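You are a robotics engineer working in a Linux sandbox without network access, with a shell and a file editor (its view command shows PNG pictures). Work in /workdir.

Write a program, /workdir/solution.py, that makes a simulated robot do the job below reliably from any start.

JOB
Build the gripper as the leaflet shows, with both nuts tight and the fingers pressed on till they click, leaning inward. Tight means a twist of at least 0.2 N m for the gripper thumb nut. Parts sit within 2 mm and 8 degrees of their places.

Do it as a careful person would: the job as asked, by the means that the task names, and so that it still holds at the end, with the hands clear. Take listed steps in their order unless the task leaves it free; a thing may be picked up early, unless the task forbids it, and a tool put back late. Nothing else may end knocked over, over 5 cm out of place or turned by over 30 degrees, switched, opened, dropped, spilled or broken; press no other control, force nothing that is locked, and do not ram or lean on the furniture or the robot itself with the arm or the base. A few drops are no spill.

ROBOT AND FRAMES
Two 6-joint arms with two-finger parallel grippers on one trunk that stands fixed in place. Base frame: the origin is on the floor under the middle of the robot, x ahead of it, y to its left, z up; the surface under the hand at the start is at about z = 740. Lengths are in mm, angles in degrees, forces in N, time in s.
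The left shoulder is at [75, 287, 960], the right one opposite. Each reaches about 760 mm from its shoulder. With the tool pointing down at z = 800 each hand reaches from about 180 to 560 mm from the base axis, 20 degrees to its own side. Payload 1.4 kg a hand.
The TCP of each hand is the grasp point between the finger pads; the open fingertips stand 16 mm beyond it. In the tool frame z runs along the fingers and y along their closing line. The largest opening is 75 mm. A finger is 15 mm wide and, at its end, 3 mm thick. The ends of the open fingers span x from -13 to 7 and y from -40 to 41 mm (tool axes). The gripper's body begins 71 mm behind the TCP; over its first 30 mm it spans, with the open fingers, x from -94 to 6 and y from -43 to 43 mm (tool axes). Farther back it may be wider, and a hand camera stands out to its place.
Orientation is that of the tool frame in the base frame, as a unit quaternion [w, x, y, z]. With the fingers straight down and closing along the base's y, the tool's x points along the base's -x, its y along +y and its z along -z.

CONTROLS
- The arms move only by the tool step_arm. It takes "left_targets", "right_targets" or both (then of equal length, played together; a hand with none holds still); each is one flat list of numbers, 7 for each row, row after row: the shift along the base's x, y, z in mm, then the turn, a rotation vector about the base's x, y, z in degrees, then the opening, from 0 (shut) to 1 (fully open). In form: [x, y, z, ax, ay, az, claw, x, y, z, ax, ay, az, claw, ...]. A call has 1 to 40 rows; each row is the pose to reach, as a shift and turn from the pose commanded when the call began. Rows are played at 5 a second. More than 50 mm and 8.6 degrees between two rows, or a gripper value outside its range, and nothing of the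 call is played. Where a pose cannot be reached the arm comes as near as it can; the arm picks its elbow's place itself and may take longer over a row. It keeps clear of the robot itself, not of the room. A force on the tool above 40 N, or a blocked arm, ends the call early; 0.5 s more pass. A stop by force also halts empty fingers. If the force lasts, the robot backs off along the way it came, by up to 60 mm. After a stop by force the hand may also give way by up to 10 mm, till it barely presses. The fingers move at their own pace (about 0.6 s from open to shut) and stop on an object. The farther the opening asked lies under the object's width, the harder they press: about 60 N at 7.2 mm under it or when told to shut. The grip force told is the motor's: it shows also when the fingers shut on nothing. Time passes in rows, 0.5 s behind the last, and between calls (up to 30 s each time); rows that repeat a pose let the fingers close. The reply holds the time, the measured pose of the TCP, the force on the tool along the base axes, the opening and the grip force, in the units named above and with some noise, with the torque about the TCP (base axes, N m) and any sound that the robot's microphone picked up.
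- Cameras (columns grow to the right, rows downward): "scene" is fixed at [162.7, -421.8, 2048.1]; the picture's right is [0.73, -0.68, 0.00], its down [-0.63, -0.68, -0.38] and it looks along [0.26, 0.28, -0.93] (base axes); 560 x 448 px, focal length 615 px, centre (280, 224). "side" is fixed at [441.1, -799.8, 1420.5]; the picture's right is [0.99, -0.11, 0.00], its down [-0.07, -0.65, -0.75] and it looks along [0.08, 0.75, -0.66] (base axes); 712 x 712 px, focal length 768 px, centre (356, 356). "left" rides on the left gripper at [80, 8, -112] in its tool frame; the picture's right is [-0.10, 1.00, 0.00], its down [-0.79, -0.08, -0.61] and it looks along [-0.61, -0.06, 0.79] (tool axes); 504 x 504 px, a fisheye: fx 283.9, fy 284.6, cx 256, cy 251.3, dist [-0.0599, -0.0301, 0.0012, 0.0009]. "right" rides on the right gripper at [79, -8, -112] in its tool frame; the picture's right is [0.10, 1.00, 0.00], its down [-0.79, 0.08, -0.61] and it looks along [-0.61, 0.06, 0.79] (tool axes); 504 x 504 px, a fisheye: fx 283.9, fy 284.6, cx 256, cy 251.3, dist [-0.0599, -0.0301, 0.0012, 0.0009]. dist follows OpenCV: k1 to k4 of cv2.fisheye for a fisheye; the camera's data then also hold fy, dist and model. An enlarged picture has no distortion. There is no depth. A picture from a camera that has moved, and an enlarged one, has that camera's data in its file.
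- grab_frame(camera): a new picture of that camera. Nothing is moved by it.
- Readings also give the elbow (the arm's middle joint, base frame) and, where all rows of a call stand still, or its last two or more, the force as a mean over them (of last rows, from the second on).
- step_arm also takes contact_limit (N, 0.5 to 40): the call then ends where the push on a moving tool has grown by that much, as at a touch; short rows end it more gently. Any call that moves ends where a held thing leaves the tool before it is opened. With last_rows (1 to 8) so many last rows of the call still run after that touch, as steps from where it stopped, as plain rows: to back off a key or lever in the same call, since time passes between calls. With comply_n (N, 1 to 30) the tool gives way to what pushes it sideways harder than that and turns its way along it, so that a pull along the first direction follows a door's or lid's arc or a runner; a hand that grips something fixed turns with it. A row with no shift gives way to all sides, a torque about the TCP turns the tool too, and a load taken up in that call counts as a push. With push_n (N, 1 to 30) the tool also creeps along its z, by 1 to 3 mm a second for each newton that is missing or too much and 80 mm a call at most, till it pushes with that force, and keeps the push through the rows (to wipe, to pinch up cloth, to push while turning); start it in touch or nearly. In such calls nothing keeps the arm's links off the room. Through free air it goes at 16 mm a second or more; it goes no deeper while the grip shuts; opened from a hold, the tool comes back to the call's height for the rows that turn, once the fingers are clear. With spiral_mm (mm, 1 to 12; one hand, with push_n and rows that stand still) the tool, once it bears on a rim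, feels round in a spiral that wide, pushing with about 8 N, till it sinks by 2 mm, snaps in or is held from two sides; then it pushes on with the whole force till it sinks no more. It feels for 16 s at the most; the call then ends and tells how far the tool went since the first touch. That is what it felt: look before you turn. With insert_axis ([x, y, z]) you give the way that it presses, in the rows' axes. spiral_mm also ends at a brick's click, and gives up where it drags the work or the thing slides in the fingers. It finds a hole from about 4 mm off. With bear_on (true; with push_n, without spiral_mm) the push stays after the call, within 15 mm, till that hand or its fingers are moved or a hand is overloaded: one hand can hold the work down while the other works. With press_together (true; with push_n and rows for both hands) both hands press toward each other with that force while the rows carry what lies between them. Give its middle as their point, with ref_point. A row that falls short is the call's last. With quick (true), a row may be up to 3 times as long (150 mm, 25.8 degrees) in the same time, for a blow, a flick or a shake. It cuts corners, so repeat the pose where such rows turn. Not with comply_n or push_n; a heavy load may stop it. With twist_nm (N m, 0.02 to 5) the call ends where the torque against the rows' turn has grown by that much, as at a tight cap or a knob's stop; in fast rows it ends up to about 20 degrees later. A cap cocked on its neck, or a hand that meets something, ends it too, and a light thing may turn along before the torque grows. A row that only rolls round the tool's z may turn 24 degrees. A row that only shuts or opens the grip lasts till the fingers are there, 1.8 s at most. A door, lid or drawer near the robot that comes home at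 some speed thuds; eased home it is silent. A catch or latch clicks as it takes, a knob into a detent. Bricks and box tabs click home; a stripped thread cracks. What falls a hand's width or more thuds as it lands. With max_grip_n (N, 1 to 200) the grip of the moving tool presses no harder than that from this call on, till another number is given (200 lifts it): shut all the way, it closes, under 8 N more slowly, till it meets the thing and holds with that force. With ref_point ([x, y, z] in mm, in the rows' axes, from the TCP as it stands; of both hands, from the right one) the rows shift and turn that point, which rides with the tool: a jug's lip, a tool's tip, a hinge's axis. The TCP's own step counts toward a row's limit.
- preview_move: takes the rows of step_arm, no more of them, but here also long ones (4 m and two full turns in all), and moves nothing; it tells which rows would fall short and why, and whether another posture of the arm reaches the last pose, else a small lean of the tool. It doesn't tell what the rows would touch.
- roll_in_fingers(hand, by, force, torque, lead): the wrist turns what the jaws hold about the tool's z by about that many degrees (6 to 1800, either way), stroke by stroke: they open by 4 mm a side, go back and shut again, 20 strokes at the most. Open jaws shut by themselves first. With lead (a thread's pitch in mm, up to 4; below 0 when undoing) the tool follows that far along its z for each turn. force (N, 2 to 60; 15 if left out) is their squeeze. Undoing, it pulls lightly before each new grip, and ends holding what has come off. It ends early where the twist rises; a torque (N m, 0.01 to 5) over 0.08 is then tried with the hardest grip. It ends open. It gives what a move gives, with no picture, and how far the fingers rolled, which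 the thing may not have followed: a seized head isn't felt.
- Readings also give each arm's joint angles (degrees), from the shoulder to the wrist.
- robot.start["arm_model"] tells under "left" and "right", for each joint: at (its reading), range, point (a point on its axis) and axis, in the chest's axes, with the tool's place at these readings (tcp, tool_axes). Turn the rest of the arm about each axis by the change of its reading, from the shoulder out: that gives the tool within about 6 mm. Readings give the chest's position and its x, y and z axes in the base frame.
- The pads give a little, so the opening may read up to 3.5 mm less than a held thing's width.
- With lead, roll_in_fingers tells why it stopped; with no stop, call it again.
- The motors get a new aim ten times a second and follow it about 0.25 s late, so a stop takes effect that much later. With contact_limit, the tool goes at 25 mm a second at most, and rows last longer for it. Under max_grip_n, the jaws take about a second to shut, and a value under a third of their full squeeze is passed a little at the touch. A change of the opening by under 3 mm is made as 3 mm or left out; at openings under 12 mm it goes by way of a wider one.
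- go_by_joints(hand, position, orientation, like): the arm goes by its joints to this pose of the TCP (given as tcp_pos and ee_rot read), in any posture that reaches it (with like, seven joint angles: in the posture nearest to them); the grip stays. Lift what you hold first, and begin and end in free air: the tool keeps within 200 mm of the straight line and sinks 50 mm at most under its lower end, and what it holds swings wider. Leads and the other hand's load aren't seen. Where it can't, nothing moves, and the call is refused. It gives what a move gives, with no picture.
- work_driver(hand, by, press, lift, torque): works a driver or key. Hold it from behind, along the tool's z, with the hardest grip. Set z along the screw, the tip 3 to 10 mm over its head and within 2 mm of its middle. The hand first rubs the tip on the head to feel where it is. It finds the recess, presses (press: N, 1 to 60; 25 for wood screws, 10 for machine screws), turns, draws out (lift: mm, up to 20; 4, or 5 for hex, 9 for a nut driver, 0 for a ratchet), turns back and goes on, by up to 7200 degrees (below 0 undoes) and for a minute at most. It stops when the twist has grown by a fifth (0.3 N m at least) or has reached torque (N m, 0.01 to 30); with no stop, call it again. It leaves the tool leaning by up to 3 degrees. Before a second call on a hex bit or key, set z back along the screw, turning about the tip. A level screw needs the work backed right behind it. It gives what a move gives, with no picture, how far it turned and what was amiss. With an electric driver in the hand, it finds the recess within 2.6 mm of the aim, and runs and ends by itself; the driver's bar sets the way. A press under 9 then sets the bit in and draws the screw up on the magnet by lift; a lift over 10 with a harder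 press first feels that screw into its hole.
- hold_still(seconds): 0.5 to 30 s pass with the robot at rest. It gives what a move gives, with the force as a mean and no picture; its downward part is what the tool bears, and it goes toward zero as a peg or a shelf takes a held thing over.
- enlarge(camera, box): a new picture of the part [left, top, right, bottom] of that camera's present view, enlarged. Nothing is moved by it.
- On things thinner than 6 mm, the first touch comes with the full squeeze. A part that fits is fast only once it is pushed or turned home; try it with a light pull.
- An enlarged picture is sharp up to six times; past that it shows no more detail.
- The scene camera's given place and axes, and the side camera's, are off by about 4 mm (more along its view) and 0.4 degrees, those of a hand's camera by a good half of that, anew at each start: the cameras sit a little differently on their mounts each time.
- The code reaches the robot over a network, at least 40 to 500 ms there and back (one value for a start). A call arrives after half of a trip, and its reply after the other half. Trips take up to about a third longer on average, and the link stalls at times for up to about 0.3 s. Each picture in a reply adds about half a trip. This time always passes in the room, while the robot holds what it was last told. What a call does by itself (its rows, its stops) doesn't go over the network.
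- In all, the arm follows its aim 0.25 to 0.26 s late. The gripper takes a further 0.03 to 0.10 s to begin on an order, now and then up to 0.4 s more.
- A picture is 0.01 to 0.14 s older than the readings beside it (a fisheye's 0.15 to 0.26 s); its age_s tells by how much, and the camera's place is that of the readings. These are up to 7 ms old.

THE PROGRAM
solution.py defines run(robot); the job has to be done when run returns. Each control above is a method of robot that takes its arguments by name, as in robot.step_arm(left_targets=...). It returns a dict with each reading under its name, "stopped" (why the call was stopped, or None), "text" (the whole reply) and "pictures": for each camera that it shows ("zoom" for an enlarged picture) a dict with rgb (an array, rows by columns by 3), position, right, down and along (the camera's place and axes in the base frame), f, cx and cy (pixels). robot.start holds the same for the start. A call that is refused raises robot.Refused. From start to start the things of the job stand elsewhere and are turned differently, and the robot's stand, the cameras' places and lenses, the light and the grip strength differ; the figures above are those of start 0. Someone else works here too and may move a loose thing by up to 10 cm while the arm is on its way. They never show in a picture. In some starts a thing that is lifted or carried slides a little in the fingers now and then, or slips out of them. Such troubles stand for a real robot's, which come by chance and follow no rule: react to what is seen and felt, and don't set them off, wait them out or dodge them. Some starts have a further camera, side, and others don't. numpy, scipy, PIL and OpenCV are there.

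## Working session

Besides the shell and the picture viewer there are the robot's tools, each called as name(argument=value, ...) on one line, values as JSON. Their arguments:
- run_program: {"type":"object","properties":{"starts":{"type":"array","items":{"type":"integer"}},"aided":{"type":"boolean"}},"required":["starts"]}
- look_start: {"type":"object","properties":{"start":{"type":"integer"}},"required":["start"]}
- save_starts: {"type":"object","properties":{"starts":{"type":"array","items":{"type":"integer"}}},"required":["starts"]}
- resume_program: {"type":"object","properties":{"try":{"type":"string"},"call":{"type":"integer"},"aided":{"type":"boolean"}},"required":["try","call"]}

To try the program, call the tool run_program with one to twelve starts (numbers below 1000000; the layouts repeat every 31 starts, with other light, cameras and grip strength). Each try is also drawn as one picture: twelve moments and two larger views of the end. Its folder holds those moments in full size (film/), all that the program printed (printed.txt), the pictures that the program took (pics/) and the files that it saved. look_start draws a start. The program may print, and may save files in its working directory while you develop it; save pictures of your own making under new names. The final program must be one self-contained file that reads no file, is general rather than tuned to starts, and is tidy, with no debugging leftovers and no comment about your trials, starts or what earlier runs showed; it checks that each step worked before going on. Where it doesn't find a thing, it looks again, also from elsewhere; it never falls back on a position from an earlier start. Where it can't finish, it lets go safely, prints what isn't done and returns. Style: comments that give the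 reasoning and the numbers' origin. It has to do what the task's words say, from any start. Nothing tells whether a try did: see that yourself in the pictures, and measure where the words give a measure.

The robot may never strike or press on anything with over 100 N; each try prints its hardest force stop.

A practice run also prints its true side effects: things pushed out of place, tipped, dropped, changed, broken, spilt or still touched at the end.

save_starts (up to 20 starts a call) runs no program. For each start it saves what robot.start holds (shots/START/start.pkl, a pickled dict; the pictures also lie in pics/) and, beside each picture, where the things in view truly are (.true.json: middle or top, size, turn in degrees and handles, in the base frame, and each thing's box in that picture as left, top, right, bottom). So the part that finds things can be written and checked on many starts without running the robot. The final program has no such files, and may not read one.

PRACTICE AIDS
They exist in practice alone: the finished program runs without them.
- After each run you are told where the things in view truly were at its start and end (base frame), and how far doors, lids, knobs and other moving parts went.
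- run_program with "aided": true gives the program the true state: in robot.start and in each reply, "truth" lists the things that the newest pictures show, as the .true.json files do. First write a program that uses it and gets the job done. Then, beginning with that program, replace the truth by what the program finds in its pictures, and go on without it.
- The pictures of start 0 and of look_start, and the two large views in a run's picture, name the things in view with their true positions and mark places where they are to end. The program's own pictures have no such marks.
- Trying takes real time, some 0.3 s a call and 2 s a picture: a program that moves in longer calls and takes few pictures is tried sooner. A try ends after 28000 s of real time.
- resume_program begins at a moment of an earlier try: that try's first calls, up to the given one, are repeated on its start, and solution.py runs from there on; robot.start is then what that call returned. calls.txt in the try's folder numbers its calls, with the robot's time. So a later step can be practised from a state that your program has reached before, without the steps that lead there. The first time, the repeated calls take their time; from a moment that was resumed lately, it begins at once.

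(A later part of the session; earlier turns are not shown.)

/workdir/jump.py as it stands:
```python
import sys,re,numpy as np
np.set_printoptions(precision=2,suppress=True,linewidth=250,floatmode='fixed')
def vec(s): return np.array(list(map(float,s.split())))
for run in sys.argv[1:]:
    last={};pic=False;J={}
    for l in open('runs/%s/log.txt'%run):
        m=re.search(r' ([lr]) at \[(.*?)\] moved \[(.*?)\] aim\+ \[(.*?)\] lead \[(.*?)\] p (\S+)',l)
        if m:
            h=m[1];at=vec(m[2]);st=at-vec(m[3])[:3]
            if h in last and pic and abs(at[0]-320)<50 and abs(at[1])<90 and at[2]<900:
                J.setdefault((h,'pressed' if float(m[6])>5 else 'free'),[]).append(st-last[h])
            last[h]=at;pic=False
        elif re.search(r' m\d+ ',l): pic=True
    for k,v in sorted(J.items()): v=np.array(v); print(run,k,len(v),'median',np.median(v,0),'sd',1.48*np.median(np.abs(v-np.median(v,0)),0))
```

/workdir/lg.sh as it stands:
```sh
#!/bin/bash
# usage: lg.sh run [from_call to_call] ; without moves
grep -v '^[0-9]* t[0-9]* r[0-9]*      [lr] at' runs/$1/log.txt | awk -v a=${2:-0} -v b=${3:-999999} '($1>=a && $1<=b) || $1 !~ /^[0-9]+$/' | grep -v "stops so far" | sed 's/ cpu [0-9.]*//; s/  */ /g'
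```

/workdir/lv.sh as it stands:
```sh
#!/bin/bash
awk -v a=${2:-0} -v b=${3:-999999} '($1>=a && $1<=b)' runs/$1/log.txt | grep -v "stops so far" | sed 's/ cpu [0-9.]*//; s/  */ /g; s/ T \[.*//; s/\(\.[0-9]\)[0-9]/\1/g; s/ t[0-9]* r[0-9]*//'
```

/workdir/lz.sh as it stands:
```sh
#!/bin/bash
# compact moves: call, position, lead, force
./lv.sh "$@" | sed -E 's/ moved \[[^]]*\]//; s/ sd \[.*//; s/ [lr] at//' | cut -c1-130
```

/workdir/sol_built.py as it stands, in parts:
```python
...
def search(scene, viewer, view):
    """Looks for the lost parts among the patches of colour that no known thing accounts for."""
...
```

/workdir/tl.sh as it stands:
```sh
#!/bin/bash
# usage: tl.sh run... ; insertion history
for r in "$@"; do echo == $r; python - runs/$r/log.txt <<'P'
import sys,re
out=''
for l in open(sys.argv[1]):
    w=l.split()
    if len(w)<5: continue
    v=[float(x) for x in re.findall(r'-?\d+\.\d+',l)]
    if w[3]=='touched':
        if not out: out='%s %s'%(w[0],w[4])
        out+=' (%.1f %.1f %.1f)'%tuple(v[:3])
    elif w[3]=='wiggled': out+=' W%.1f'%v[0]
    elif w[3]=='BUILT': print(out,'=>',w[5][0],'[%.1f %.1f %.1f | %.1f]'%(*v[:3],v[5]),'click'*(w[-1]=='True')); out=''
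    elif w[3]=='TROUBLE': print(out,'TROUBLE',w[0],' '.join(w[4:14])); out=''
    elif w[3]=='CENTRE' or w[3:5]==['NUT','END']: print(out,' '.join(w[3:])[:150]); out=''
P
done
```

```bash
cd /workdir; ./tl.sh 039_start10{60,61,62,63,68,73} | cut -c1-230; python jump.py 039_start1060 039_start1062
```

```text
== 039_start1060
186 servo (0.2 -0.4 0.6) => T [-0.1 -0.0 0.0 | 0.2] 
 TROUBLE 220 something is in the left hand's way
320 spacer (1.1 -0.4 -0.0) => T [-0.1 -0.2 -0.0 | -0.1] 
395 spacer (-0.0 -0.7 -0.5) => T [-0.2 0.1 -0.0 | 0.0] 
521 frame (-0.4 -0.1 0.0) => T [-0.1 -0.0 0.0 | -0.0] 
587 pinion (0.8 -0.6 -0.1) => T [0.5 -0.2 0.1 | -0.1] 
657 slider (0.1 -0.3 8.6) W9.0 (0.3 2.3 -0.9) => T [0.6 -0.8 -0.1 | 0.2] 
738 slider (2.0 -1.9 -1.3) => T [0.5 -1.0 0.2 | -0.6] 
860 cover (0.3 -0.3 -0.3) => T [-0.1 -0.2 -0.0 | 0.0] 
924 nut (-0.6 -0.1 -0.8) NUT END [-0.06 -0.08 -6.85] 2206.37 body [315.98 1.59] -90.88
1100 nut (-0.4 0.2 -0.5) NUT END [-0.03 0.13 -6.80] 2201.01 body [315.55 2.53] -91.86
1286 finger (0.4 9.1 -0.1) => T [0.1 -0.5 -0.1 | -0.4] click
1473 finger (0.3 0.3 0.9) => T [-0.0 -0.2 -0.0 | 0.4] click
1559 tip (0.4 0.1 -0.9) => T [0.2 0.2 0.0 | -0.1] 
1655 tip (1.1 -0.6 -0.3) => T [-0.1 0.4 0.0 | -0.3] 
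 CENTRE -2.48 [array([ 16.63, 0.83, 112.21]), array([-14.4 , 0.37, 112.3 ])]
 CENTRE -0.74 [array([ 17.2 , 0.85, 112.27]), array([-17.32, 0.37, 112.3 ])]
== 039_start1061
184 servo (-0.3 -0.1 0.1) => T [-0.1 0.3 -0.0 | 0.1] 
263 spacer (1.4 0.3 -0.7) => T [-0.1 0.1 -0.0 | -0.1] 
344 spacer (1.0 -0.2 -1.0) => T [0.2 0.3 -0.0 | 0.1] 
474 frame (0.1 -0.2 -0.1) => T [0.0 0.1 0.0 | -0.1] 
547 pinion (0.6 -0.4 -0.4) => T [0.2 -0.2 0.1 | -0.2] 
618 slider (0.4 0.2 -0.5) => T [0.2 0.3 -0.1 | -0.1] 
690 slider (0.7 -0.2 -0.4) => T [0.4 -0.1 0.0 | -0.3] 
804 cover (-0.0 -0.0 -0.3) => T [-0.1 -0.1 -0.0 | -0.0] 
870 nut (-0.1 -0.4 0.3) NUT END [-0.06 -0.07 -6.70] 2204.23 body [318.52 5.84] -90.47
1050 nut (-0.5 0.6 2.3) NUT END [0.02 0.19 -6.94] 2204.81 body [314.61 8.23] -96.66
1282 finger (1.0 8.9 0.8) => T [0.1 -0.5 -0.0 | 0.2] click
 TROUBLE 1300 the finger isn't where it was
1441 finger (0.1 -0.2 0.8) => T [0.1 -0.1 0.0 | 0.2] click
1509 tip (-0.4 -1.1 20.9) W7.5 (-0.2 -1.1 0.5) => T [0.3 0.0 0.0 | 0.3] 
1654 tip (-0.0 0.5 20.2) W8.8 (0.0 0.4 0.1) => T [0.1 -0.1 -0.0 | 0.0] 
 CENTRE -0.40 [array([ 17.14, 0.74, 111.93]), array([-18.07, 0.89, 111.9 ])]
== 039_start1062
189 servo (0.3 -0.7 -0.3) => T [0.1 0.2 -0.1 | 0.1] 
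267 spacer (0.5 -0.5 -0.2) => T [-0.2 -0.3 -0.1 | 0.0] 
341 spacer (1.6 -0.4 -0.8) => T [0.2 0.1 0.0 | 0.1] 
468 frame (0.2 -0.2 -0.1) => T [-0.1 -0.0 -0.0 | -0.2] 
534 pinion (0.5 -0.7 -0.4) => T [0.1 -0.2 0.0 | -0.1] 
607 slider (-0.4 -0.1 -0.3) => T [-0.4 0.0 0.0 | 0.1] 
670 slider (0.3 -0.2 9.6) W0.5 (-0.6 -1.6 9.4) W0.4 (0.3 1.7 -0.4) => T [-0.1 1.4 -0.4 | 0.1] 
828 cover (0.3 -0.0 6.3) W6.0 (-0.2 0.3 -0.3) => T [-0.1 0.1 0.0 | -0.1] 
899 nut (-1.0 -0.2 -1.1) NUT END [-0.06 -0.12 -6.99] 2208.42 body [318.09 6.67] -92.62
1070 nut (-1.0 -0.2 -1.2) NUT END [-0.03 -0.07 -7.18] 2201.27 body [313.68 7.61] -97.65
1397 finger (1.6 9.0 0.3) => T [0.2 -0.0 -0.0 | 0.1] click
1574 finger (0.6 0.6 15.7) W-0.3 (0.5 0.7 15.8) W-0.3 (0.3 -1.7 2.7) => T [0.3 -0.1 0.0 | 0.2] click
1701 tip (-0.2 -0.1 1.6) => T [0.3 -0.4 -0.0 | 0.4] 
1787 tip (0.5 -0.3 6.1) => T [-0.3 -0.5 0.0 | 0.2] 
 CENTRE 3.53 [array([ 21.03, 0.35, 111.72]), array([-22.03, 0.03, 111.74])]
 CENTRE 0.07 [array([ 18.01, 0.36, 111.68]), array([-18.14, 0.09, 111.81])]
== 039_start1063
195 servo (0.4 -0.8 0.1) => T [0.0 0.2 -0.0 | 0.2] 
275 spacer (0.7 -0.2 0.5) => T [0.2 0.1 0.0 | 0.0] 
355 spacer (2.2 -0.3 -0.9) => T [0.1 -0.0 0.0 | -0.1] 
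486 frame (-0.1 -0.2 -0.1) => T [-0.1 -0.2 0.0 | 0.1] 
560 pinion (0.9 -0.5 -0.5) => T [0.3 -0.2 0.1 | -0.1] 
628 slider (0.5 0.5 1.9) => T [0.5 -0.3 0.1 | -0.5] 
699 slider (-0.3 -0.9 9.6) W8.8 (0.3 0.8 -0.2) => T [0.1 0.4 -0.1 | -0.2] 
 TROUBLE 737 it slipped out of the fingers
863 cover (0.5 0.3 6.5) W6.3 (0.1 -0.1 0.2) => T [-0.1 -0.1 0.0 | -0.1] 
940 nut (-0.9 0.5 -1.0) NUT END [0.00 0.15 -6.49] 2194.91 body [315.53 0.83] 82.91
 TROUBLE 1083 it slipped out of the fingers
1165 nut (0.5 -0.6 0.3) NUT END [-0.05 -0.24 -7.63] 2201.59 body [314.50 0.63] 80.08
1355 finger (0.4 0.1 1.1) => T [0.0 -0.0 0.0 | 0.1] click
1547 finger (-0.0 -0.3 0.5) => T [0.1 -0.1 0.0 | 0.2] click
1621 tip (0.0 0.1 20.7) W4.4 (-0.7 -0.2 0.1) => T [0.1 0.3 0.0 | -0.0] 
 TROUBLE 1683 the right arm was stopped: stopped in row 1 (right
1755 tip (-0.8 -0.8 20.0) W6.5 (-0.3 -0.4 0.0) => T [-0.2 -0.1 0.0 | -0.1] 
 CENTRE -4.33 [array([ 13.85, -0.17, 111.84]), array([-13.48, 0.04, 111.76])]
 CENTRE 0.82 [array([ 18.73, -0.18, 111.94]), array([-18.9 , 0.04, 111.75])]
 CENTRE 0.27 [array([ 18.25, -0.19, 112. ]), array([-18.3 , 0.03, 111.76])]
== 039_start1068
188 servo (-0.6 -0.6 -0.3) => T [0.1 0.2 -0.0 | 0.4] 
271 spacer (-0.1 -0.1 -0.0) => T [-0.3 -0.0 -0.1 | -0.1] 
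358 spacer (-0.2 -0.2 -0.3) => T [-0.2 -0.1 0.0 | 0.1] 
491 frame (0.3 -0.1 0.3) => T [0.0 -0.2 0.0 | -0.1] 
556 pinion (-0.4 0.1 -0.3) => T [-0.4 0.1 -0.1 | -0.1] 
 TROUBLE 568 the slider isn't where it was
654 slider (-0.2 -0.6 -0.7) => T [-0.3 -0.1 0.0 | 0.1] 
716 slider (-0.1 -0.3 10.3) W2.2 (0.7 -1.6 0.6) => T [0.3 -0.6 0.2 | -1.2] 
850 cover (0.5 0.1 3.4) => T [-0.0 -0.1 0.0 | -0.1] 
911 nut (-0.3 -0.4 1.1) NUT END [-0.10 -0.17 -6.66] 2204.46 body [313.51 -8.79] -91.86
1093 nut (-0.3 0.5 -0.3) NUT END [0.11 0.17 -6.84] 2242.40 body [295.59 -4.98] -117.85
1401 finger (4.2 7.7 -0.3) => T [-0.1 -0.4 -0.0 | 0.3] click
1588 finger (0.6 1.2 0.3) => T [0.2 0.1 0.1 | -0.1] click
1675 tip (0.2 0.3 -1.5) => T [0.1 -0.4 -0.0 | 0.5] 
1764 tip (0.4 0.0 -1.6) => T [0.0 0.0 -0.0 | 0.2] 
 CENTRE -0.23 [array([ 17.45, 0.45, 112.18]), array([-18.09, 0.58, 112.07])]
== 039_start1073
184 servo (0.0 -0.2 1.0) => T [0.2 0.3 -0.0 | -0.0] 
256 spacer (-0.0 -0.2 0.1) => T [-0.3 -0.1 -0.1 | 0.1] 
339 spacer (-0.9 -0.5 -0.0) => T [-0.4 -0.1 0.1 | 0.1] 
464 frame (0.4 -0.7 17.8) W0.5 (0.4 0.2 0.7) => T [-0.1 -0.1 0.0 | -0.1] 
560 pinion (0.5 0.2 -0.4) => T [0.0 0.1 0.0 | -0.1] 
623 slider (0.1 -1.2 10.1) W0.8 (0.4 -0.2 9.9) W0.6 (-0.1 -1.1 0.2) => T [0.2 -0.6 0.2 | 0.0] 
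737 slider (-0.1 0.7 -0.4) => T [-0.2 0.6 -0.1 | -0.2] 
852 cover (0.1 0.4 4.0) => T [0.0 0.1 0.0 | -0.1] 
917 nut (-0.4 -0.1 0.2) NUT END [-0.01 0.05 -6.64] 2217.70 body [317.31 -2.16] 84.54
1144 nut (0.4 -0.1 -0.5) NUT END [0.19 -0.21 -7.69] 2214.70 body [316.87 -2.91] 84.55
1337 finger (-0.2 0.1 0.3) => T [-0.1 -0.0 -0.0 | 0.1] click
1524 finger (0.5 0.1 0.1) => T [0.5 -0.4 -0.0 | 0.5] click
1599 tip (-0.0 2.0 20.5) W-0.0 (-0.3 -0.0 18.8) W7.8 (0.5 -1.4 -1.1) => T [-0.1 -0.2 0.0 | -0.0] 
1718 tip (-0.5 -0.3 8.7) => T [-0.2 -0.1 -0.0 | 0.6] 
 CENTRE -1.23 [array([ 16.93, -0.2 , 111.76]), array([-16.6 , -0.24, 111.89])]
 CENTRE -0.96 [array([ 17.14, -0.21, 111.83]), array([-16.95, -0.2 , 111.82])]
 CENTRE -0.88 [array([ 17.25, -0.21, 111.88]), array([-17. , -0.18, 111.79])]
039_start1060 ('l', 'free') 26 median [-0.02 -0.01 -0.12] sd [0.15 0.17 0.22]
039_start1060 ('l', 'pressed') 7 median [-0.00  0.08  0.03] sd [0.13 0.24 0.31]
039_start1060 ('r', 'free') 39 median [-0.12  0.00 -0.06] sd [0.21 0.12 0.21]
039_start1060 ('r', 'pressed') 7 median [-0.04  0.06  0.35] sd [0.16 0.18 0.34]
039_start1062 ('l', 'free') 25 median [-0.09  0.07 -0.15] sd [0.38 0.28 0.22]
039_start1062 ('l', 'pressed') 9 median [-0.02  0.01  0.15] sd [0.07 0.15 0.15]
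039_start1062 ('r', 'free') 52 median [-0.08 -0.02 -0.02] sd [0.14 0.20 0.26]
039_start1062 ('r', 'pressed') 9 median [0.01 0.10 0.19] sd [0.15 0.06 0.12]
```

```bash
cd /workdir && cat src/d_parts.py
```

```text
from c_view import *
# ---------------------------------------------------------------------------------------------
# The kit. Sizes in mm, measured by fitting these shapes to enlarged pictures of the parts.
# Each frame has z up as the part is built in, with its origin in the part's underside.
# ---------------------------------------------------------------------------------------------
STUD_X = 66.0
TOOTH_PITCH = np.pi * 1.5      # module 1.5: the pinion has 16 teeth and is 27 mm across


def plate(height, holes):
    """The guide frame and the cover share the body's outline and its two stud holes."""
    for_studs = [cylinder(x, 0, 8.8, 0, height) for x in (-STUD_X, STUD_X)]
    return Shape([box(-76, 76, -29, 29, 0, height, 4, 0.3)], holes + for_studs, pitch=3)


def slider():
    """Its origin lies under the post; the rack runs toward -x."""
    teeth = [Prism([[x - 1.7, 13.87], [x - 0.5, 10.5], [x + 0.5, 10.5], [x + 1.7, 13.87]], 0, 10)
             for x in -9.55 - TOOTH_PITCH * np.arange(9)]
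    return Shape([box(-7, 7, -8, 13.87, 0, 10), box(-51, 7, 13.87, 22, 0, 10),
                  box(-6.6, 6.6, -7, 7, 10, 17.8, 0.8, 0.8),
                  box(-5.4, 5.4, -6, 6, 17.8, 30.8, 1, 1)] + teeth, pitch=1.5)


def pinion():
    tooth = [[9.6, -1.55], [13.4, -0.52], [13.4, 0.52], [9.6, 1.55]]
    teeth = [Prism(tooth, 0, 10, frame=level(0, 0, 0, 22.5 * k)) for k in range(16)]
    return Shape([cylinder(0, 0, 20.25, 0, 10)] + teeth, [cylinder(0, 0, 6.3, 0, 10)], pitch=2.5)


def finger():
    """Its origin lies under the socket; it leans toward -x."""
    on_edge = pose(turn=np.c_[X, Z, -Y])
    bend = [[-9, 20], [9, 20], [-2, 36], [-14, 36], [-14, 30]]
    return Shape([box(-9, 9, -10, 10, 0, 20, 0.4, 0.3), Prism(bend, -10, 10, 0, 0.3, on_edge),
                  box(-11, -5, -7, 7, 36, 57, 1, 1)], [box(-5.8, 5.8, -6.4, 6.4, 0, 14)],
                 [box(-9, 9, -10, 10, 14.1, 14.11)], pitch=1.5)


def tip():
    """Its wide faces are ribbed, and on its narrow ones a groove runs under its top."""
    lines = [box(-6.55, 6.55, -8, 8, z, z + 3) for z in (4.7, 10.7, 16.7)] + [box(-5, 5, -10.5, 10.5, 22.1, 22.2)]
    return Shape([box(-6.55, 6.55, -10.5, 10.5, 0, 26, 1.6, 1.6)], [box(-3.3, 3.3, -7.3, 7.3, 0, 22)],
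                 lines, seam_scale=1.7, pitch=1.5)


SHAPES = {
    "body": Shape([box(-76, 76, -29, 29, 8, 40, 4, 0.3), cylinder(0, 0, 83.8, 0.3, 7.3, 0.8)]
                  + [cylinder(x, 0, *sizes) for x in (-STUD_X, STUD_X)
                     for sizes in ((7.85, 40, 87.3), (5.9, 88.1, 88.3))],
                  [box(-30.4, 10.4, -10.4, 10.4, 16, 40)], pitch=3),
    "servo": Shape([box(-20, 20, -10, 10, 0, 35.7, 1, 1), cylinder(10, 0, 5.8, 35.7, 52, 1.5)],
                   seams=[box(-20.1, 20.1, -10.1, 10.1, 12.3, 24.2, 1)]),
    "spacer": Shape([cylinder(0, 0, 16, 0, 12, 0.5)], [cylinder(0, 0, 8.8, 0, 12)]),
    "frame": plate(16.5, [box(-41, 41, -22.4, 22.4, 6, 16.5), cylinder(0, 0, 9, 0, 6)]),
    "pinion": pinion(),
    "slider": slider(),
    "cover": plate(5.8, [box(x, x + 29.6, -7.5, 7.5, 0, 5.8) for x in (-41.6, 12)]),
    "nut": Shape([cylinder(0, 0, 25.3, 4, 14), cylinder(0, 0, 14, 0, 4)],
                 [cylinder(0, 0, 9.6, 9, 14)]),
    "finger": finger(),
    "tip": tip(),
    "tray": Shape([box(-120, 120, -125, 125, 0, 12, 10, 1)],
                  [box(-117, 117, -122, 122, 4, 12, 8)], pitch=6),
}

# The robot's hand in its tool frame, measured the same way.
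MOST_OPENING = 75.0
JAW_END = 16.0       # the jaws end this far beyond the TCP
PAD_X = -1.0         # the middle of their ends


def jaw(side, sections, **options):
    """Sections are (z, back x, front x, thickness); the pad lies in y = 0."""
    rings = [[[x, side * y, z] for x in (back, front) for y in (0, thick)]
             for z, back, front, thick in sections]
    return Shape([Solid(a + b) for a, b in zip(rings, rings[1:])], **options)


def jaw_stress(points):
    """Only the short edge at its end tells how far out a jaw is; the pad's front edge hardly shows."""
    x, y, z = points.T
    return np.where(x < 5.3, 1, np.where(z > JAW_END - 0.1, 8, np.abs(y) > 0.1))


JAW_SECTIONS = [(JAW_END, -5.9, 5.4, 2.85), (-11.2, -29.1, 5.55, 7.55), (-50, -51.7, 6.2, 23.1)]
JAWS = {side: jaw(side, JAW_SECTIONS) for side in (-1, 1)}
JAW_OUTLINES = {side: jaw(side, JAW_SECTIONS, pitch=1, stress=jaw_stress) for side in (-1, 1)}
JAW_ROOTS = {side: jaw(side, [(-44, -48, 7, 21), (-58, -94, 7, 25), (-71, -94, 7, 25)], pitch=12)
             for side in (-1, 1)}
PALM = Shape([box(-94, 8, -50, 50, -105, -62), box(-94, -10, -34, 34, -200, -105)], pitch=12)
CAMERA_ARM = Shape([box(70, 104, -24, 24, -137, -102), box(-10, 70, -12, 12, -138, -112)], pitch=12)


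def hand_shapes(tool, opening):
    """The hand as a list of (shape, pose)."""
    jaws = [(shapes[side], tool @ pose(Y * side * opening / 2))
            for shapes in (JAWS, JAW_ROOTS) for side in (-1, 1)]
    return jaws + [(PALM, tool), (CAMERA_ARM, tool)]
```

```bash
cd /workdir && ./lg.sh 039_start1060 1245 1312 | cut -c1-250 | grep -v press; grep -h " RUN " runs/039*/log.txt | awk '{print $1,$0}' | sed 's/ \[[^]]*\]$//' | python -c "
import sys,re
for l in sys.stdin:
    m=re.search(r'RUN \[(.*?)\] best (\S+) (\S+) stay (\S+)',l)
    if float(m[3])>float(m[4])+0.04: print(l.split()[0],m[1],'best',m[2],m[3],'stay',m[4])
"
```

```text
1250 t1476 r1920 m272 finger +0 held q 0.66 n 222 d [0.14 0.21 0.04 0.04 0.46 -0.17] sd [0.10 0.22 0.32] sw 0.7%
1250 t1476 r1920 CHECKPOINT 1250 held finger
1250 t1476 r1920 way 0
1253 t1484 r1928 m273 body +8 q 0.65 n 232 d [-0.02 0.43 -0.04 0.08 -0.18 -0.11] sd [0.17 0.18 0.23] sw 0.0%
1253 t1484 r1928 RUN [23.69 22.67] best 24.70 0.41 stay 0.37 [0.20 0.22 0.22 0.21 0.24 0.28 0.35 0.35 0.38 0.41 0.33 0.27 0.26 0.29 0.23 0.22 0.16 0.18 0.21 0.28 0.20 0.19 0.19 0.13]
1253 t1484 r1928 m274 slider +0 q 0.71 n 89 d [-0.42 -0.59 -0.07 -0.09 -0.16 -0.01] sd [0.16 0.31 0.37] sw -0.2%
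1253 t1484 r1928 m275 slider +0 q 0.63 n 126 d [0.06 -1.15 -0.09 -0.03 -0.02 -0.05] sd [0.15 0.23 0.33] sw 0.1%
1254 t1484 r1930 m276 finger +0 held q 0.67 n 214 d [0.03 0.02 0.01 0.03 0.06 0.01] sd [0.08 0.16 0.23] sw 0.7%
1261 t1491 r1938 m277 finger +0 held q 0.70 n 210 d [0.02 0.01 0.01 0.06 0.00 0.00] sd [0.07 0.14 0.19] sw 0.6%
1261 t1491 r1938 m278 body +10 q 0.72 n 119 d [0.29 -0.24 -0.10 -0.08 -0.03 0.02] sd [0.20 0.22 0.23] sw 0.0%
1261 t1491 r1938 m279 slider +0 q 0.64 n 117 d [0.17 0.06 0.04 -0.07 0.00 -0.08] sd [0.13 0.19 0.31] sw 0.1%
1265 t1494 r1942 m280 finger +0 held q 0.70 n 210 d [0.01 0.00 0.01 0.05 0.02 0.03] sd [0.06 0.12 0.17] sw 0.4%
1265 t1494 r1942 m281 body +10 q 0.69 n 119 d [-0.03 -0.09 -0.19 -0.07 0.01 0.02] sd [0.15 0.18 0.20] sw 0.0%
1265 t1494 r1942 m282 slider +0 q 0.56 n 80 d [-0.00 0.01 0.07 0.05 0.13 -0.01] sd [0.11 0.17 0.28] sw 0.1%
1285 t1511 r1975 m283 body +8 q 0.70 n 178 d [0.06 0.10 -0.43 -0.01 0.01 0.23] sd [0.17 0.17 0.18] sw 0.0%
1285 t1511 r1975 RUN [24.18 22.31] best 32.70 0.24 stay 0.16 [-0.02 -0.02 -0.02 0.05 0.06 0.00 0.04 0.06 0.13 0.18 0.12 0.09 0.10 0.18 0.20 0.17 0.13 0.11 0.18 0.24 0.18 0.12 0.13 0.13]
1285 t1511 r1975 m284 slider +0 q 0.49 n 19 d [0.56 4.58 0.25 0.04 0.05 -0.10] sd [0.15 0.43 0.31] sw -0.3%
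1285 t1511 r1975 m285 slider +0 q 0.47 n 77 d [0.12 2.13 0.08 0.06 0.18 0.04] sd [0.13 0.22 0.26] sw 0.1%
1286 t1511 r1978 m286 finger +0 held q 0.69 n 199 d [0.01 -0.06 0.14 0.05 0.08 0.07] sd [0.07 0.20 0.29] sw 0.4%
1286 t1511 r1978 m287 body +10 q 0.63 n 113 d [-0.05 -0.08 -0.11 -0.05 -0.04 0.02] sd [0.11 0.14 0.15] sw 0.1%
1286 t1511 r1979 m288 slider +0 q 0.49 n 68 d [-0.06 -0.04 0.11 0.06 -0.05 -0.00] sd [0.10 0.17 0.23] sw 0.0%
1286 t1511 r1979 touched finger [0.38 9.10 -0.09 -0.22 -0.13 -0.20]
1292 t1518 r1995 TEXT heard: snap
1301 t1526 r2008 m289 body +8 q 0.72 n 196 d [-0.31 -0.23 -0.24 -0.04 0.01 0.01] sd [0.17 0.17 0.21] sw 0.1%
1301 t1526 r2008 RUN [33.40 36.66 33.44] best 24.70 0.51 stay 0.34 [0.21 0.22 0.24 0.27 0.28 0.29 0.39 0.40 0.47 0.51 0.41 0.35 0.35 0.30 0.28 0.31 0.33 0.32 0.32 0.32 0.30 0.25 0.24 0.26]
1301 t1526 r2008 m290 finger +0 q 0.69 n 223 d [-0.01 0.03 -0.01 -0.08 -0.06 -0.41] sd [0.16 0.33 0.69] sw 0.3%
1301 t1526 r2008 m291 slider +0 q 0.73 n 48 d [-0.04 -1.96 0.00 0.06 -0.08 0.05] sd [0.14 0.31 0.38] sw -0.4%
1301 t1526 r2008 m292 slider +0 q 0.67 n 14 d [-0.11 -0.04 -0.01 -0.00 0.04 -0.06] sd [0.13 0.22 0.32] sw 0.0%
1302 t1526 r2009 m293 finger +0 q 0.70 n 225 d [-0.00 -0.07 -0.02 -0.04 -0.13 -0.03] sd [0.10 0.21 0.44] sw 0.4%
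1302 t1526 r2009 BUILT finger True [0.14 -0.49 -0.05 -0.05 -0.20 -0.38] True
1302 t1526 r2009 CHECKPOINT 1302 step 12 finger 2
1302 t1526 r2012 PLAN finger right cost 35.44 width 6.00 goal None tilt 10.00 10.00
1302 t1526 r2012 way 0
1305 t1537 r2019 m294 finger +0 q 0.52 n 300 d [-0.75 -0.78 -0.33 -0.04 0.12 -0.06] sd [0.17 0.14 0.32] sw 1.3%
1311 t1542 r2023 m295 finger +0 q 0.50 n 311 d [-0.01 -0.08 0.26 0.00 0.00 0.06] sd [0.15 0.12 0.23] sw 1.3%
898 24.31 23.18 best 31.90 0.17 stay 0.06
1071 34.77 33.97 best 23.10 0.33 stay 0.15
1285 24.18 22.31 best 32.70 0.24 stay 0.16
1301 33.40 36.66 33.44 best 24.70 0.51 stay 0.34
1701 26.71 25.59 27.28 25.02 27.12 24.87 best 25.50 0.52 stay 0.35
839 25.69 25.17 best 35.90 0.21 stay 0.06
1019 35.98 35.93 best 25.50 0.40 stay 0.19
1281 25.29 24.91 best 35.90 0.26 stay 0.08
1296 35.78 35.26 35.72 best 27.10 0.53 stay 0.33
1518 29.71 26.40 25.20 26.67 best 25.50 0.50 stay 0.42
1411 35.30 36.85 35.29 best 27.90 0.54 stay 0.35
1837 27.13 27.09 26.63 25.24 26.47 25.54 best 26.30 0.58 stay 0.49
1354 25.15 24.66 best 25.50 0.42 stay 0.36
1770 24.43 25.21 25.64 24.84 25.76 best 21.50 0.44 stay 0.30
1813 25.14 25.92 26.40 25.62 26.20 25.81 best 27.10 0.51 stay 0.34
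1835 26.07 26.06 26.15 25.92 25.93 26.07 best 26.30 0.51 stay 0.46
1062 24.45 24.72 best 25.50 0.45 stay 0.35
1400 24.81 25.08 best 31.90 0.24 stay 0.19
1415 32.95 33.13 33.10 best 24.70 0.51 stay 0.36
1762 26.50 25.31 25.62 26.51 26.19 25.81 best 25.50 0.51 stay 0.34
1787 26.19 26.21 26.06 26.46 26.08 25.92 best 25.50 0.50 stay 0.34
```

```bash
cd /workdir && ./lz.sh 039_start1063 1655 1700 | cut -c1-220; echo; ./lz.sh 039_start1060 195 226 | cut -c1-220
```

```text
1656 m374 body +8 q 0.7 n 177 d [-0.1 -0.0 -0.1 -0.0 0.0 -0.0]
1656 RUN [25.0 25.9 25.8 25.4 25.6] best 25.5 0.5 stay 0.5 [0.1 0.1 0.2 0.2 0.2 0.2 0.2 0.3 0.3 0.4 0.5 0.4 0.3 0.3 0.3 0.2 0.2 0.
1656 m375 tip +0 q 0.8 n 68 d [0.0 0.3 0.0 -0.2 0.0 0.0]
1656 m376 finger +0 q 0.7 n 191 d [0.0 0.4 -0.0 -0.0 0.0 0.0]
1656 m377 finger +0 q 0.5 n 88 d [-0.0 -0.1 -0.0 0.0 -0.0 0.0]
1656 m378 slider +0 q 0.6 n 12 d [-0.0 -0.4 -0.0 -0.0 0.0 -0.0]
1656 m379 slider +0 q 0.0 n 0 NONE d [0.0 0.0 0.0 0.0 0.0 0.0]
1657 m380 tip +0 q 0.6 n 122 d [0.0 -0.0 -0.0 -0.2 0.0 0.0]
1657 BUILT tip True [0.1 0.3 0.0 -0.5 0.1 -0.0] False
1657 CHECKPOINT 1657 step 14 tip 2
1657 PLAN tip right cost 0.0 width 21.0 goal 1 tilt 0.0 0.1
1657 way 0
1658 [491.9 -235.0 815.7] aim+ [168.9 -261.0 -116.4] lead [-1.3 -5.0 -7.3] p 0.0 w 36.4 F [-0.4 0.0 2.0]
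1660 m381 tip +0 q 0.6 n 134 d [-0.0 -0.4 -0.1 -0.0 0.0 0.2]
1661 [491.2 -239.3 807.6] aim+ [-0.7 -4.8 -7.9] lead [-1.2 -5.3 -7.1] p 0.0 w 36.4 F [1.6 2.0 1.4]
1662 [488.8 -242.0 797.1] aim+ [-0.2 -1.9 -7.9] lead [1.0 -4.6 -4.6] p 0.0 w 36.4 F [-1.0 0.0 1.1]
1663 [487.9 -242.5 791.5] aim+ [1.4 -0.3 -4.3] lead [3.4 -4.4 -3.4] p 0.0 w 36.4 F [-3.6 -0.5 0.5]
1664 [491.1 -243.8 791.5] aim+ [2.0 0.0 -0.0] lead [2.1 -3.1 -3.4] p 0.0 w 36.4 F [-2.6 -0.1 0.0]
1666 m382 tip +0 q 0.7 n 134 d [0.2 -0.1 0.1 -0.0 -0.0 0.1]
1667 [490.4 -243.9 783.3] aim+ [-0.0 1.6 -8.1] lead [2.6 -1.5 -3.5] p 0.0 w 36.4 F [-6.0 -1.9 0.7]
1668 [492.1 -243.8 777.0] aim+ [0.2 0.9 -6.2] lead [1.3 -1.4 -3.5] p 0.0 w 36.4 F [-2.4 -0.8 0.9]
1669 [493.1 -243.6 775.4] aim+ [-0.4 0.8 -2.4] lead [-0.0 -1.2 -4.2] p 0.0 w 36.4 F [-8.8 -1.9 2.0]
1670 [491.6 -243.9 773.7] aim+ [-2.8 0.3 -1.1] lead [-0.9 -0.9 -3.8] p 0.0 w 36.4 F [-6.9 -1.5 1.4]
1672 m383 tip +0 q 0.6 n 134 d [-0.1 -0.1 -0.1 -0.0 0.0 0.0]
1673 [494.4 -242.8 771.8] aim+ [1.5 1.1 -2.5] lead [-2.4 -0.5 -4.2] p 0.0 w 36.4 F [5.2 0.2 0.3]
1674 [490.7 -244.0 769.9] aim+ [-3.4 -0.1 0.2] lead [-1.7 -0.0 -2.1] p 0.0 w 36.4 F [-7.1 -2.4 0.9]
1675 [491.0 -243.5 769.9] aim+ [2.4 1.5 -0.2] lead [0.3 0.9 -2.4] p 0.0 w 36.4 F [-5.3 -1.1 0.6]
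1676 [491.5 -242.6 770.1] aim+ [0.4 1.0 -0.0] lead [0.0 1.0 -2.7] p 0.0 w 36.4 F [-1.7 -1.6 1.3]
1677 [492.3 -242.1 770.0] aim+ [0.0 0.1 -1.5] lead [-0.7 0.6 -4.0] p 0.0 w 36.4 F [-0.5 -0.7 0.2]
1678 [493.6 -241.4 770.1] aim+ [-0.4 -0.1 -1.4] lead [-2.5 -0.2 -5.6] p 1.1 w 36.4 F [3.7 0.9 0.8]
1679 [492.5 -241.8 769.2] aim+ [-2.6 -1.9 -1.2] lead [-3.9 -1.6 -5.8] p 2.6 w 36.4 F [-1.0 -0.8 1.7]
1680 [491.9 -241.5 768.7] aim+ [-0.6 -0.3 -1.4] lead [-4.0 -2.3 -6.8] p 2.3 w 36.4 F [0.1 -0.5 1.3]
1681 [490.6 -241.8 765.5] aim+ [1.4 -0.1 -1.7] lead [-1.2 -1.7 -5.4] p 2.8 w 36.4 F [-3.1 -0.7 2.7]
1682 [490.4 -241.8 766.1] aim+ [3.3 1.9 8.0] lead [2.4 -0.0 1.8] p 0.0 w 36.4 F [-4.0 -0.8 0.1]
1683 STOP stopped in row 1 (right hand): the force on the tool passed its limit at 40 N (the readings are from after the stop); th
1683 [493.3 -241.6 768.4] aim+ [1.2 -0.4 0.8] lead [0.0 0.0 0.0] p 0.0 w 19.8 F [0.3 0.1 0.8]
1683 TROUBLE the right arm was stopped: stopped in row 1 (right hand): the force on the tool passed its limit at 40 N (the reading
1683 CHECKPOINT 1683 trouble
1684 [493.4 -241.6 768.4] aim+ [0.0 0.0 0.0] lead [0.0 -0.3 -0.0] p 0.0 w 31.8 F [0.1 0.5 0.8]
1685 [491.5 -241.9 768.8] aim+ [1.1 0.2 8.7] lead [3.2 1.0 8.2] p 0.0 w 31.8 F [3.9 0.9 -1.9]
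1686 [492.1 -241.8 777.5] aim+ [0.8 0.0 9.5] lead [3.5 -0.1 9.1] p 0.0 w 31.8 F [2.7 1.2 -2.9]
1687 [491.6 -242.0 785.7] aim+ [0.4 0.0 8.8] lead [4.4 1.0 9.8] p 0.0 w 31.8 F [1.2 0.2 -1.9]
1688 [492.0 -242.1 899.8] aim+ [-0.3 -0.3 115.6] lead [3.8 0.2 10.9] p 0.0 w 31.8 F [-0.4 -0.5 -2.3]
1689 way 0
1690 [249.6 -436.7 988.7] aim+ [-242.1 -185.5 92.1] lead [-3.4 1.4 1.3] p 0.0 w 31.8 F [2.2 -1.6 0.8]
1691 m384 tray +0 q 0.7 n 452 d [-0.0 -0.0 -0.0 0.0 0.0 -0.0]
1692 m385 tray +0 q 0.7 n 452 d [0.0 -0.0 0.0 -0.0 0.0 -0.0]
1693 m386 body +13 q 0.7 n 222 d [-0.2 -0.4 0.0 -0.0 -0.0 -0.0]
1694 m387 tip +0 q 0.8 n 68 d [0.2 -0.1 -0.0 0.0 0.0 -0.5]
1694 PLAN tip right cost 0.0 width 21.0 goal 1 tilt 0.0 0.1
1694 way 0
1695 [489.4 -247.2 811.7] aim+ [242.0 184.0 -184.2] lead [2.3 2.4 -3.1] p 0.0 w 36.8 F [-5.4 -0.9 -0.1]
1697 m388 tip +0 q 0.6 n 134 d [0.9 -0.7 0.2 -0.0 -0.1 -0.3]
1698 [493.7 -243.9 805.7] aim+ [-0.8 1.9 -9.5] lead [-3.4 1.8 -6.8] p 0.0 w 36.8 F [3.0 0.5 2.2]
1699 [489.9 -243.2 795.0] aim+ [-1.3 0.8 -7.9] lead [-0.7 1.9 -4.0] p 0.0 w 36.8 F [-7.4 -1.9 1.0]
1700 [489.1 -243.3 791.7] aim+ [1.0 0.4 -3.0] lead [1.1 2.5 -3.8] p 0.0 w 36.8 F [-4.9 -1.0 0.8]

195 m41 servo +0 q 0.8 n 100 d [-0.0 0.0 0.0 -0.0 0.0 0.2]
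195 BUILT servo True [-0.0 -0.0 0.0 -0.0 0.0 0.2] False
195 CHECKPOINT 195 step 2 spacer 1
195 PLAN spacer left cost 1.7 width 16.0 goal 19 tilt 0.0 0.0
195 way 0
196 [479.2 226.9 801.3] aim+ [166.1 220.6 -59.0] lead [-1.6 2.5 -6.6] p 0.0 w 32.2 F [-0.5 -0.7 1.8]
198 m42 spacer +0 q 0.7 n 81 d [-3.4 1.0 -0.9 0.1 0.4 -0.1]
199 [478.4 228.4 793.5] aim+ [-2.8 3.3 -7.9] lead [-1.6 2.9 -5.7] p 0.0 w 32.2 F [2.4 -1.8 0.7]
200 [476.6 230.4 785.6] aim+ [-1.3 1.1 -7.9] lead [-1.1 2.0 -5.8] p 0.0 w 32.2 F [-1.1 -0.9 0.2]
201 [478.7 229.8 783.1] aim+ [-0.1 -0.1 -5.8] lead [-3.3 2.9 -9.0] p 0.0 w 32.2 F [-0.6 0.9 3.6]
202 [478.5 230.9 781.8] aim+ [-1.3 0.2 -4.2] lead [-4.5 1.8 -12.1] p 0.7 w 32.2 F [-1.0 1.5 3.9]
203 [478.5 231.3 780.5] aim+ [-1.6 -0.8 -3.5] lead [-6.2 0.8 -14.3] p 2.6 w 32.2 F [-4.5 1.0 5.4]
204 [478.3 231.2 780.3] aim+ [-1.2 -0.6 -2.7] lead [-7.1 0.7 -16.8] p 3.4 w 31.9 F [-2.9 1.4 6.6]
205 [478.7 231.6 779.6] aim+ [-0.6 -0.3 -2.6] lead [-8.0 0.8 -18.7] p 5.9 w 31.9 F [-3.7 2.2 6.6]
206 [478.7 231.7 778.7] aim+ [-0.7 -0.4 -2.1] lead [-8.9 0.7 -20.0] p 7.1 w 31.9 F [-8.4 4.0 8.3]
207 [478.8 231.8 778.7] aim+ [-0.8 -0.9 -1.4] lead [-9.8 -0.3 -21.5] p 7.5 w 31.9 F [-3.0 1.9 8.4]
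208 [479.0 232.1 777.9] aim+ [-0.7 -0.5 -1.2] lead [-10.8 -1.1 -21.9] p 8.8 w 31.9 F [-4.8 2.2 8.5]
209 [478.8 232.0 778.0] aim+ [-2.5 -0.0 -0.2] lead [-13.2 -1.0 -22.2] p 8.4 w 31.9 F [-2.7 1.5 7.6]
210 [478.8 232.0 777.8] aim+ [-1.0 -0.8 -0.3] lead [-14.2 -1.8 -22.4] p 8.7 w 31.9 F [-4.7 2.9 8.0]
211 [478.9 231.9 777.8] aim+ [-0.8 -0.9 -0.2] lead [-15.1 -2.7 -22.7] p 8.9 w 31.9 F [-2.8 1.6 7.7]
212 [478.6 231.5 777.9] aim+ [-1.4 -1.0 -0.2] lead [-16.3 -3.3 -23.0] p 9.2 w 31.9 F [-3.6 2.0 8.2]
213 [478.5 231.4 777.9] aim+ [-1.8 -0.9 -0.4] lead [-18.0 -4.1 -23.5] p 9.5 w 31.9 F [-0.1 2.4 8.0]
215 m43 spacer +0 q 0.7 n 81 d [-0.4 -0.9 0.1 0.0 0.1 -0.0]
216 [479.6 231.5 777.4] aim+ [1.1 -1.3 -2.4] lead [-17.1 -5.1 -25.7] p 10.1 w 31.9 F [-4.1 2.6 9.1]
217 [479.6 231.5 777.2] aim+ [-0.9 -0.5 -2.4] lead [-18.0 -5.6 -27.9] p 12.1 w 31.9 F [-2.8 2.6 10.3]
218 [479.8 231.2 777.1] aim+ [-0.9 -0.5 -2.4] lead [-19.1 -5.8 -30.3] p 14.3 w 31.9 F [0.5 1.8 11.3]
219 [479.8 231.1 776.9] aim+ [-1.0 -0.4 -2.4] lead [-20.1 -5.9 -32.4] p 16.6 w 31.9 F [-2.5 3.2 11.3]
220 [480.0 232.2 778.3] aim+ [18.8 8.1 26.5] lead [-2.0 -0.3 -8.0] p 18.4 w 32.2 F [-3.8 1.7 1.9]
220 TROUBLE something is in the left hand's way
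220 CHECKPOINT 220 trouble
221 [480.2 232.3 778.5] aim+ [0.0 0.0 0.0] lead [-2.4 -1.5 -8.2] p 0.0 w 44.2 F [-0.5 -0.3 -0.3]
222 [479.1 232.5 778.8] aim+ [2.1 -0.6 13.0] lead [0.9 -1.0 4.4] p 0.0 w 44.2 F [2.2 0.3 -2.0]
223 [479.7 232.2 788.3] aim+ [0.3 -0.0 9.7] lead [0.5 -1.3 4.5] p 0.0 w 44.2 F [6.1 -1.6 -1.7]
224 [477.4 232.8 793.5] aim+ [0.0 0.1 8.2] lead [3.0 -2.1 7.5] p 0.0 w 44.2 F [1.6 -0.4 -1.8]
225 [480.2 230.7 898.9] aim+ [2.1 0.5 107.7] lead [2.3 -0.8 10.0] p 0.0 w 44.2 F [5.0 -1.1 -1.4]
225 way 0
226 [287.4 352.8 989.3] aim+ [-195.0 126.2 76.6] lead [-3.4 -0.7 0.6] p 0.0 w 44.2 F [2.6 -0.4 1.2]
```

```bash
cd /workdir; wc -l src/*; cat build.py; cat sol_dev_full.py; ls runs | tail -20
```

```text
      0 src/__pycache__
    104 src/a_geom.py
    193 src/b_shape.py
    236 src/c_view.py
    101 src/d_parts.py
     79 src/e_kin.py
     86 src/f_belief.py
    387 src/g_arm.py
    104 src/h_grasp.py
     10 src/header.txt
    173 src/i_scene.py
    235 src/j_plan.py
    391 src/k_skill.py
    341 src/l_find.py
    502 src/m_job.py
   2942 total
"""Joins src/ into one self-contained file, without the development hooks."""
import glob, re, sys, ast
HEAD = open('/workdir/src/header.txt').read()
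parts = []
for f in sorted(glob.glob('/workdir/src/[a-z]_*.py')):
    s = open(f).read()
    s = re.sub(r'^from [a-z]_\w+ import \*\n', '', s)
    s = re.sub(r'\n\ndef (note|mark)\(.*\):\n    pass\n?', '', s)
    s = re.sub(r'^ +(note|mark)\(.*\)\n', '', s, flags=re.M)
    parts.append(s.strip('\n'))
text = HEAD + '\n\n\n'.join(parts) + '\n\n\ndef run(robot):\n    work(Scene(robot))\n'
text = re.sub(r'\n{4,}', '\n\n\n', text)
text = text.replace('def work(scene, first=0):', 'def work(scene):').replace('list(enumerate(steps))[first:]', 'enumerate(steps)')
ast.parse(text)
assert not re.search(r'\b(note|mark)\(', text)
open(sys.argv[1], 'w').write(text)
print(len(text.splitlines()), 'lines; longest', max(map(len, text.splitlines())))
import sys; sys.path.insert(0,'/workdir')
from dev import *
@guarded
def run(robot):
    work(Scene(robot))
035_start1013
035_start1014
035_start1016
036_start1009
036_start1010
036_start1012
036_start1013
037_start1017
037_start1019
037_start1020
037_start1022
037_start1041
037_start1045
038_start0
039_start1060
039_start1061
039_start1062
039_start1063
039_start1068
039_start1073wc: src/__pycache__: Is a directory
```

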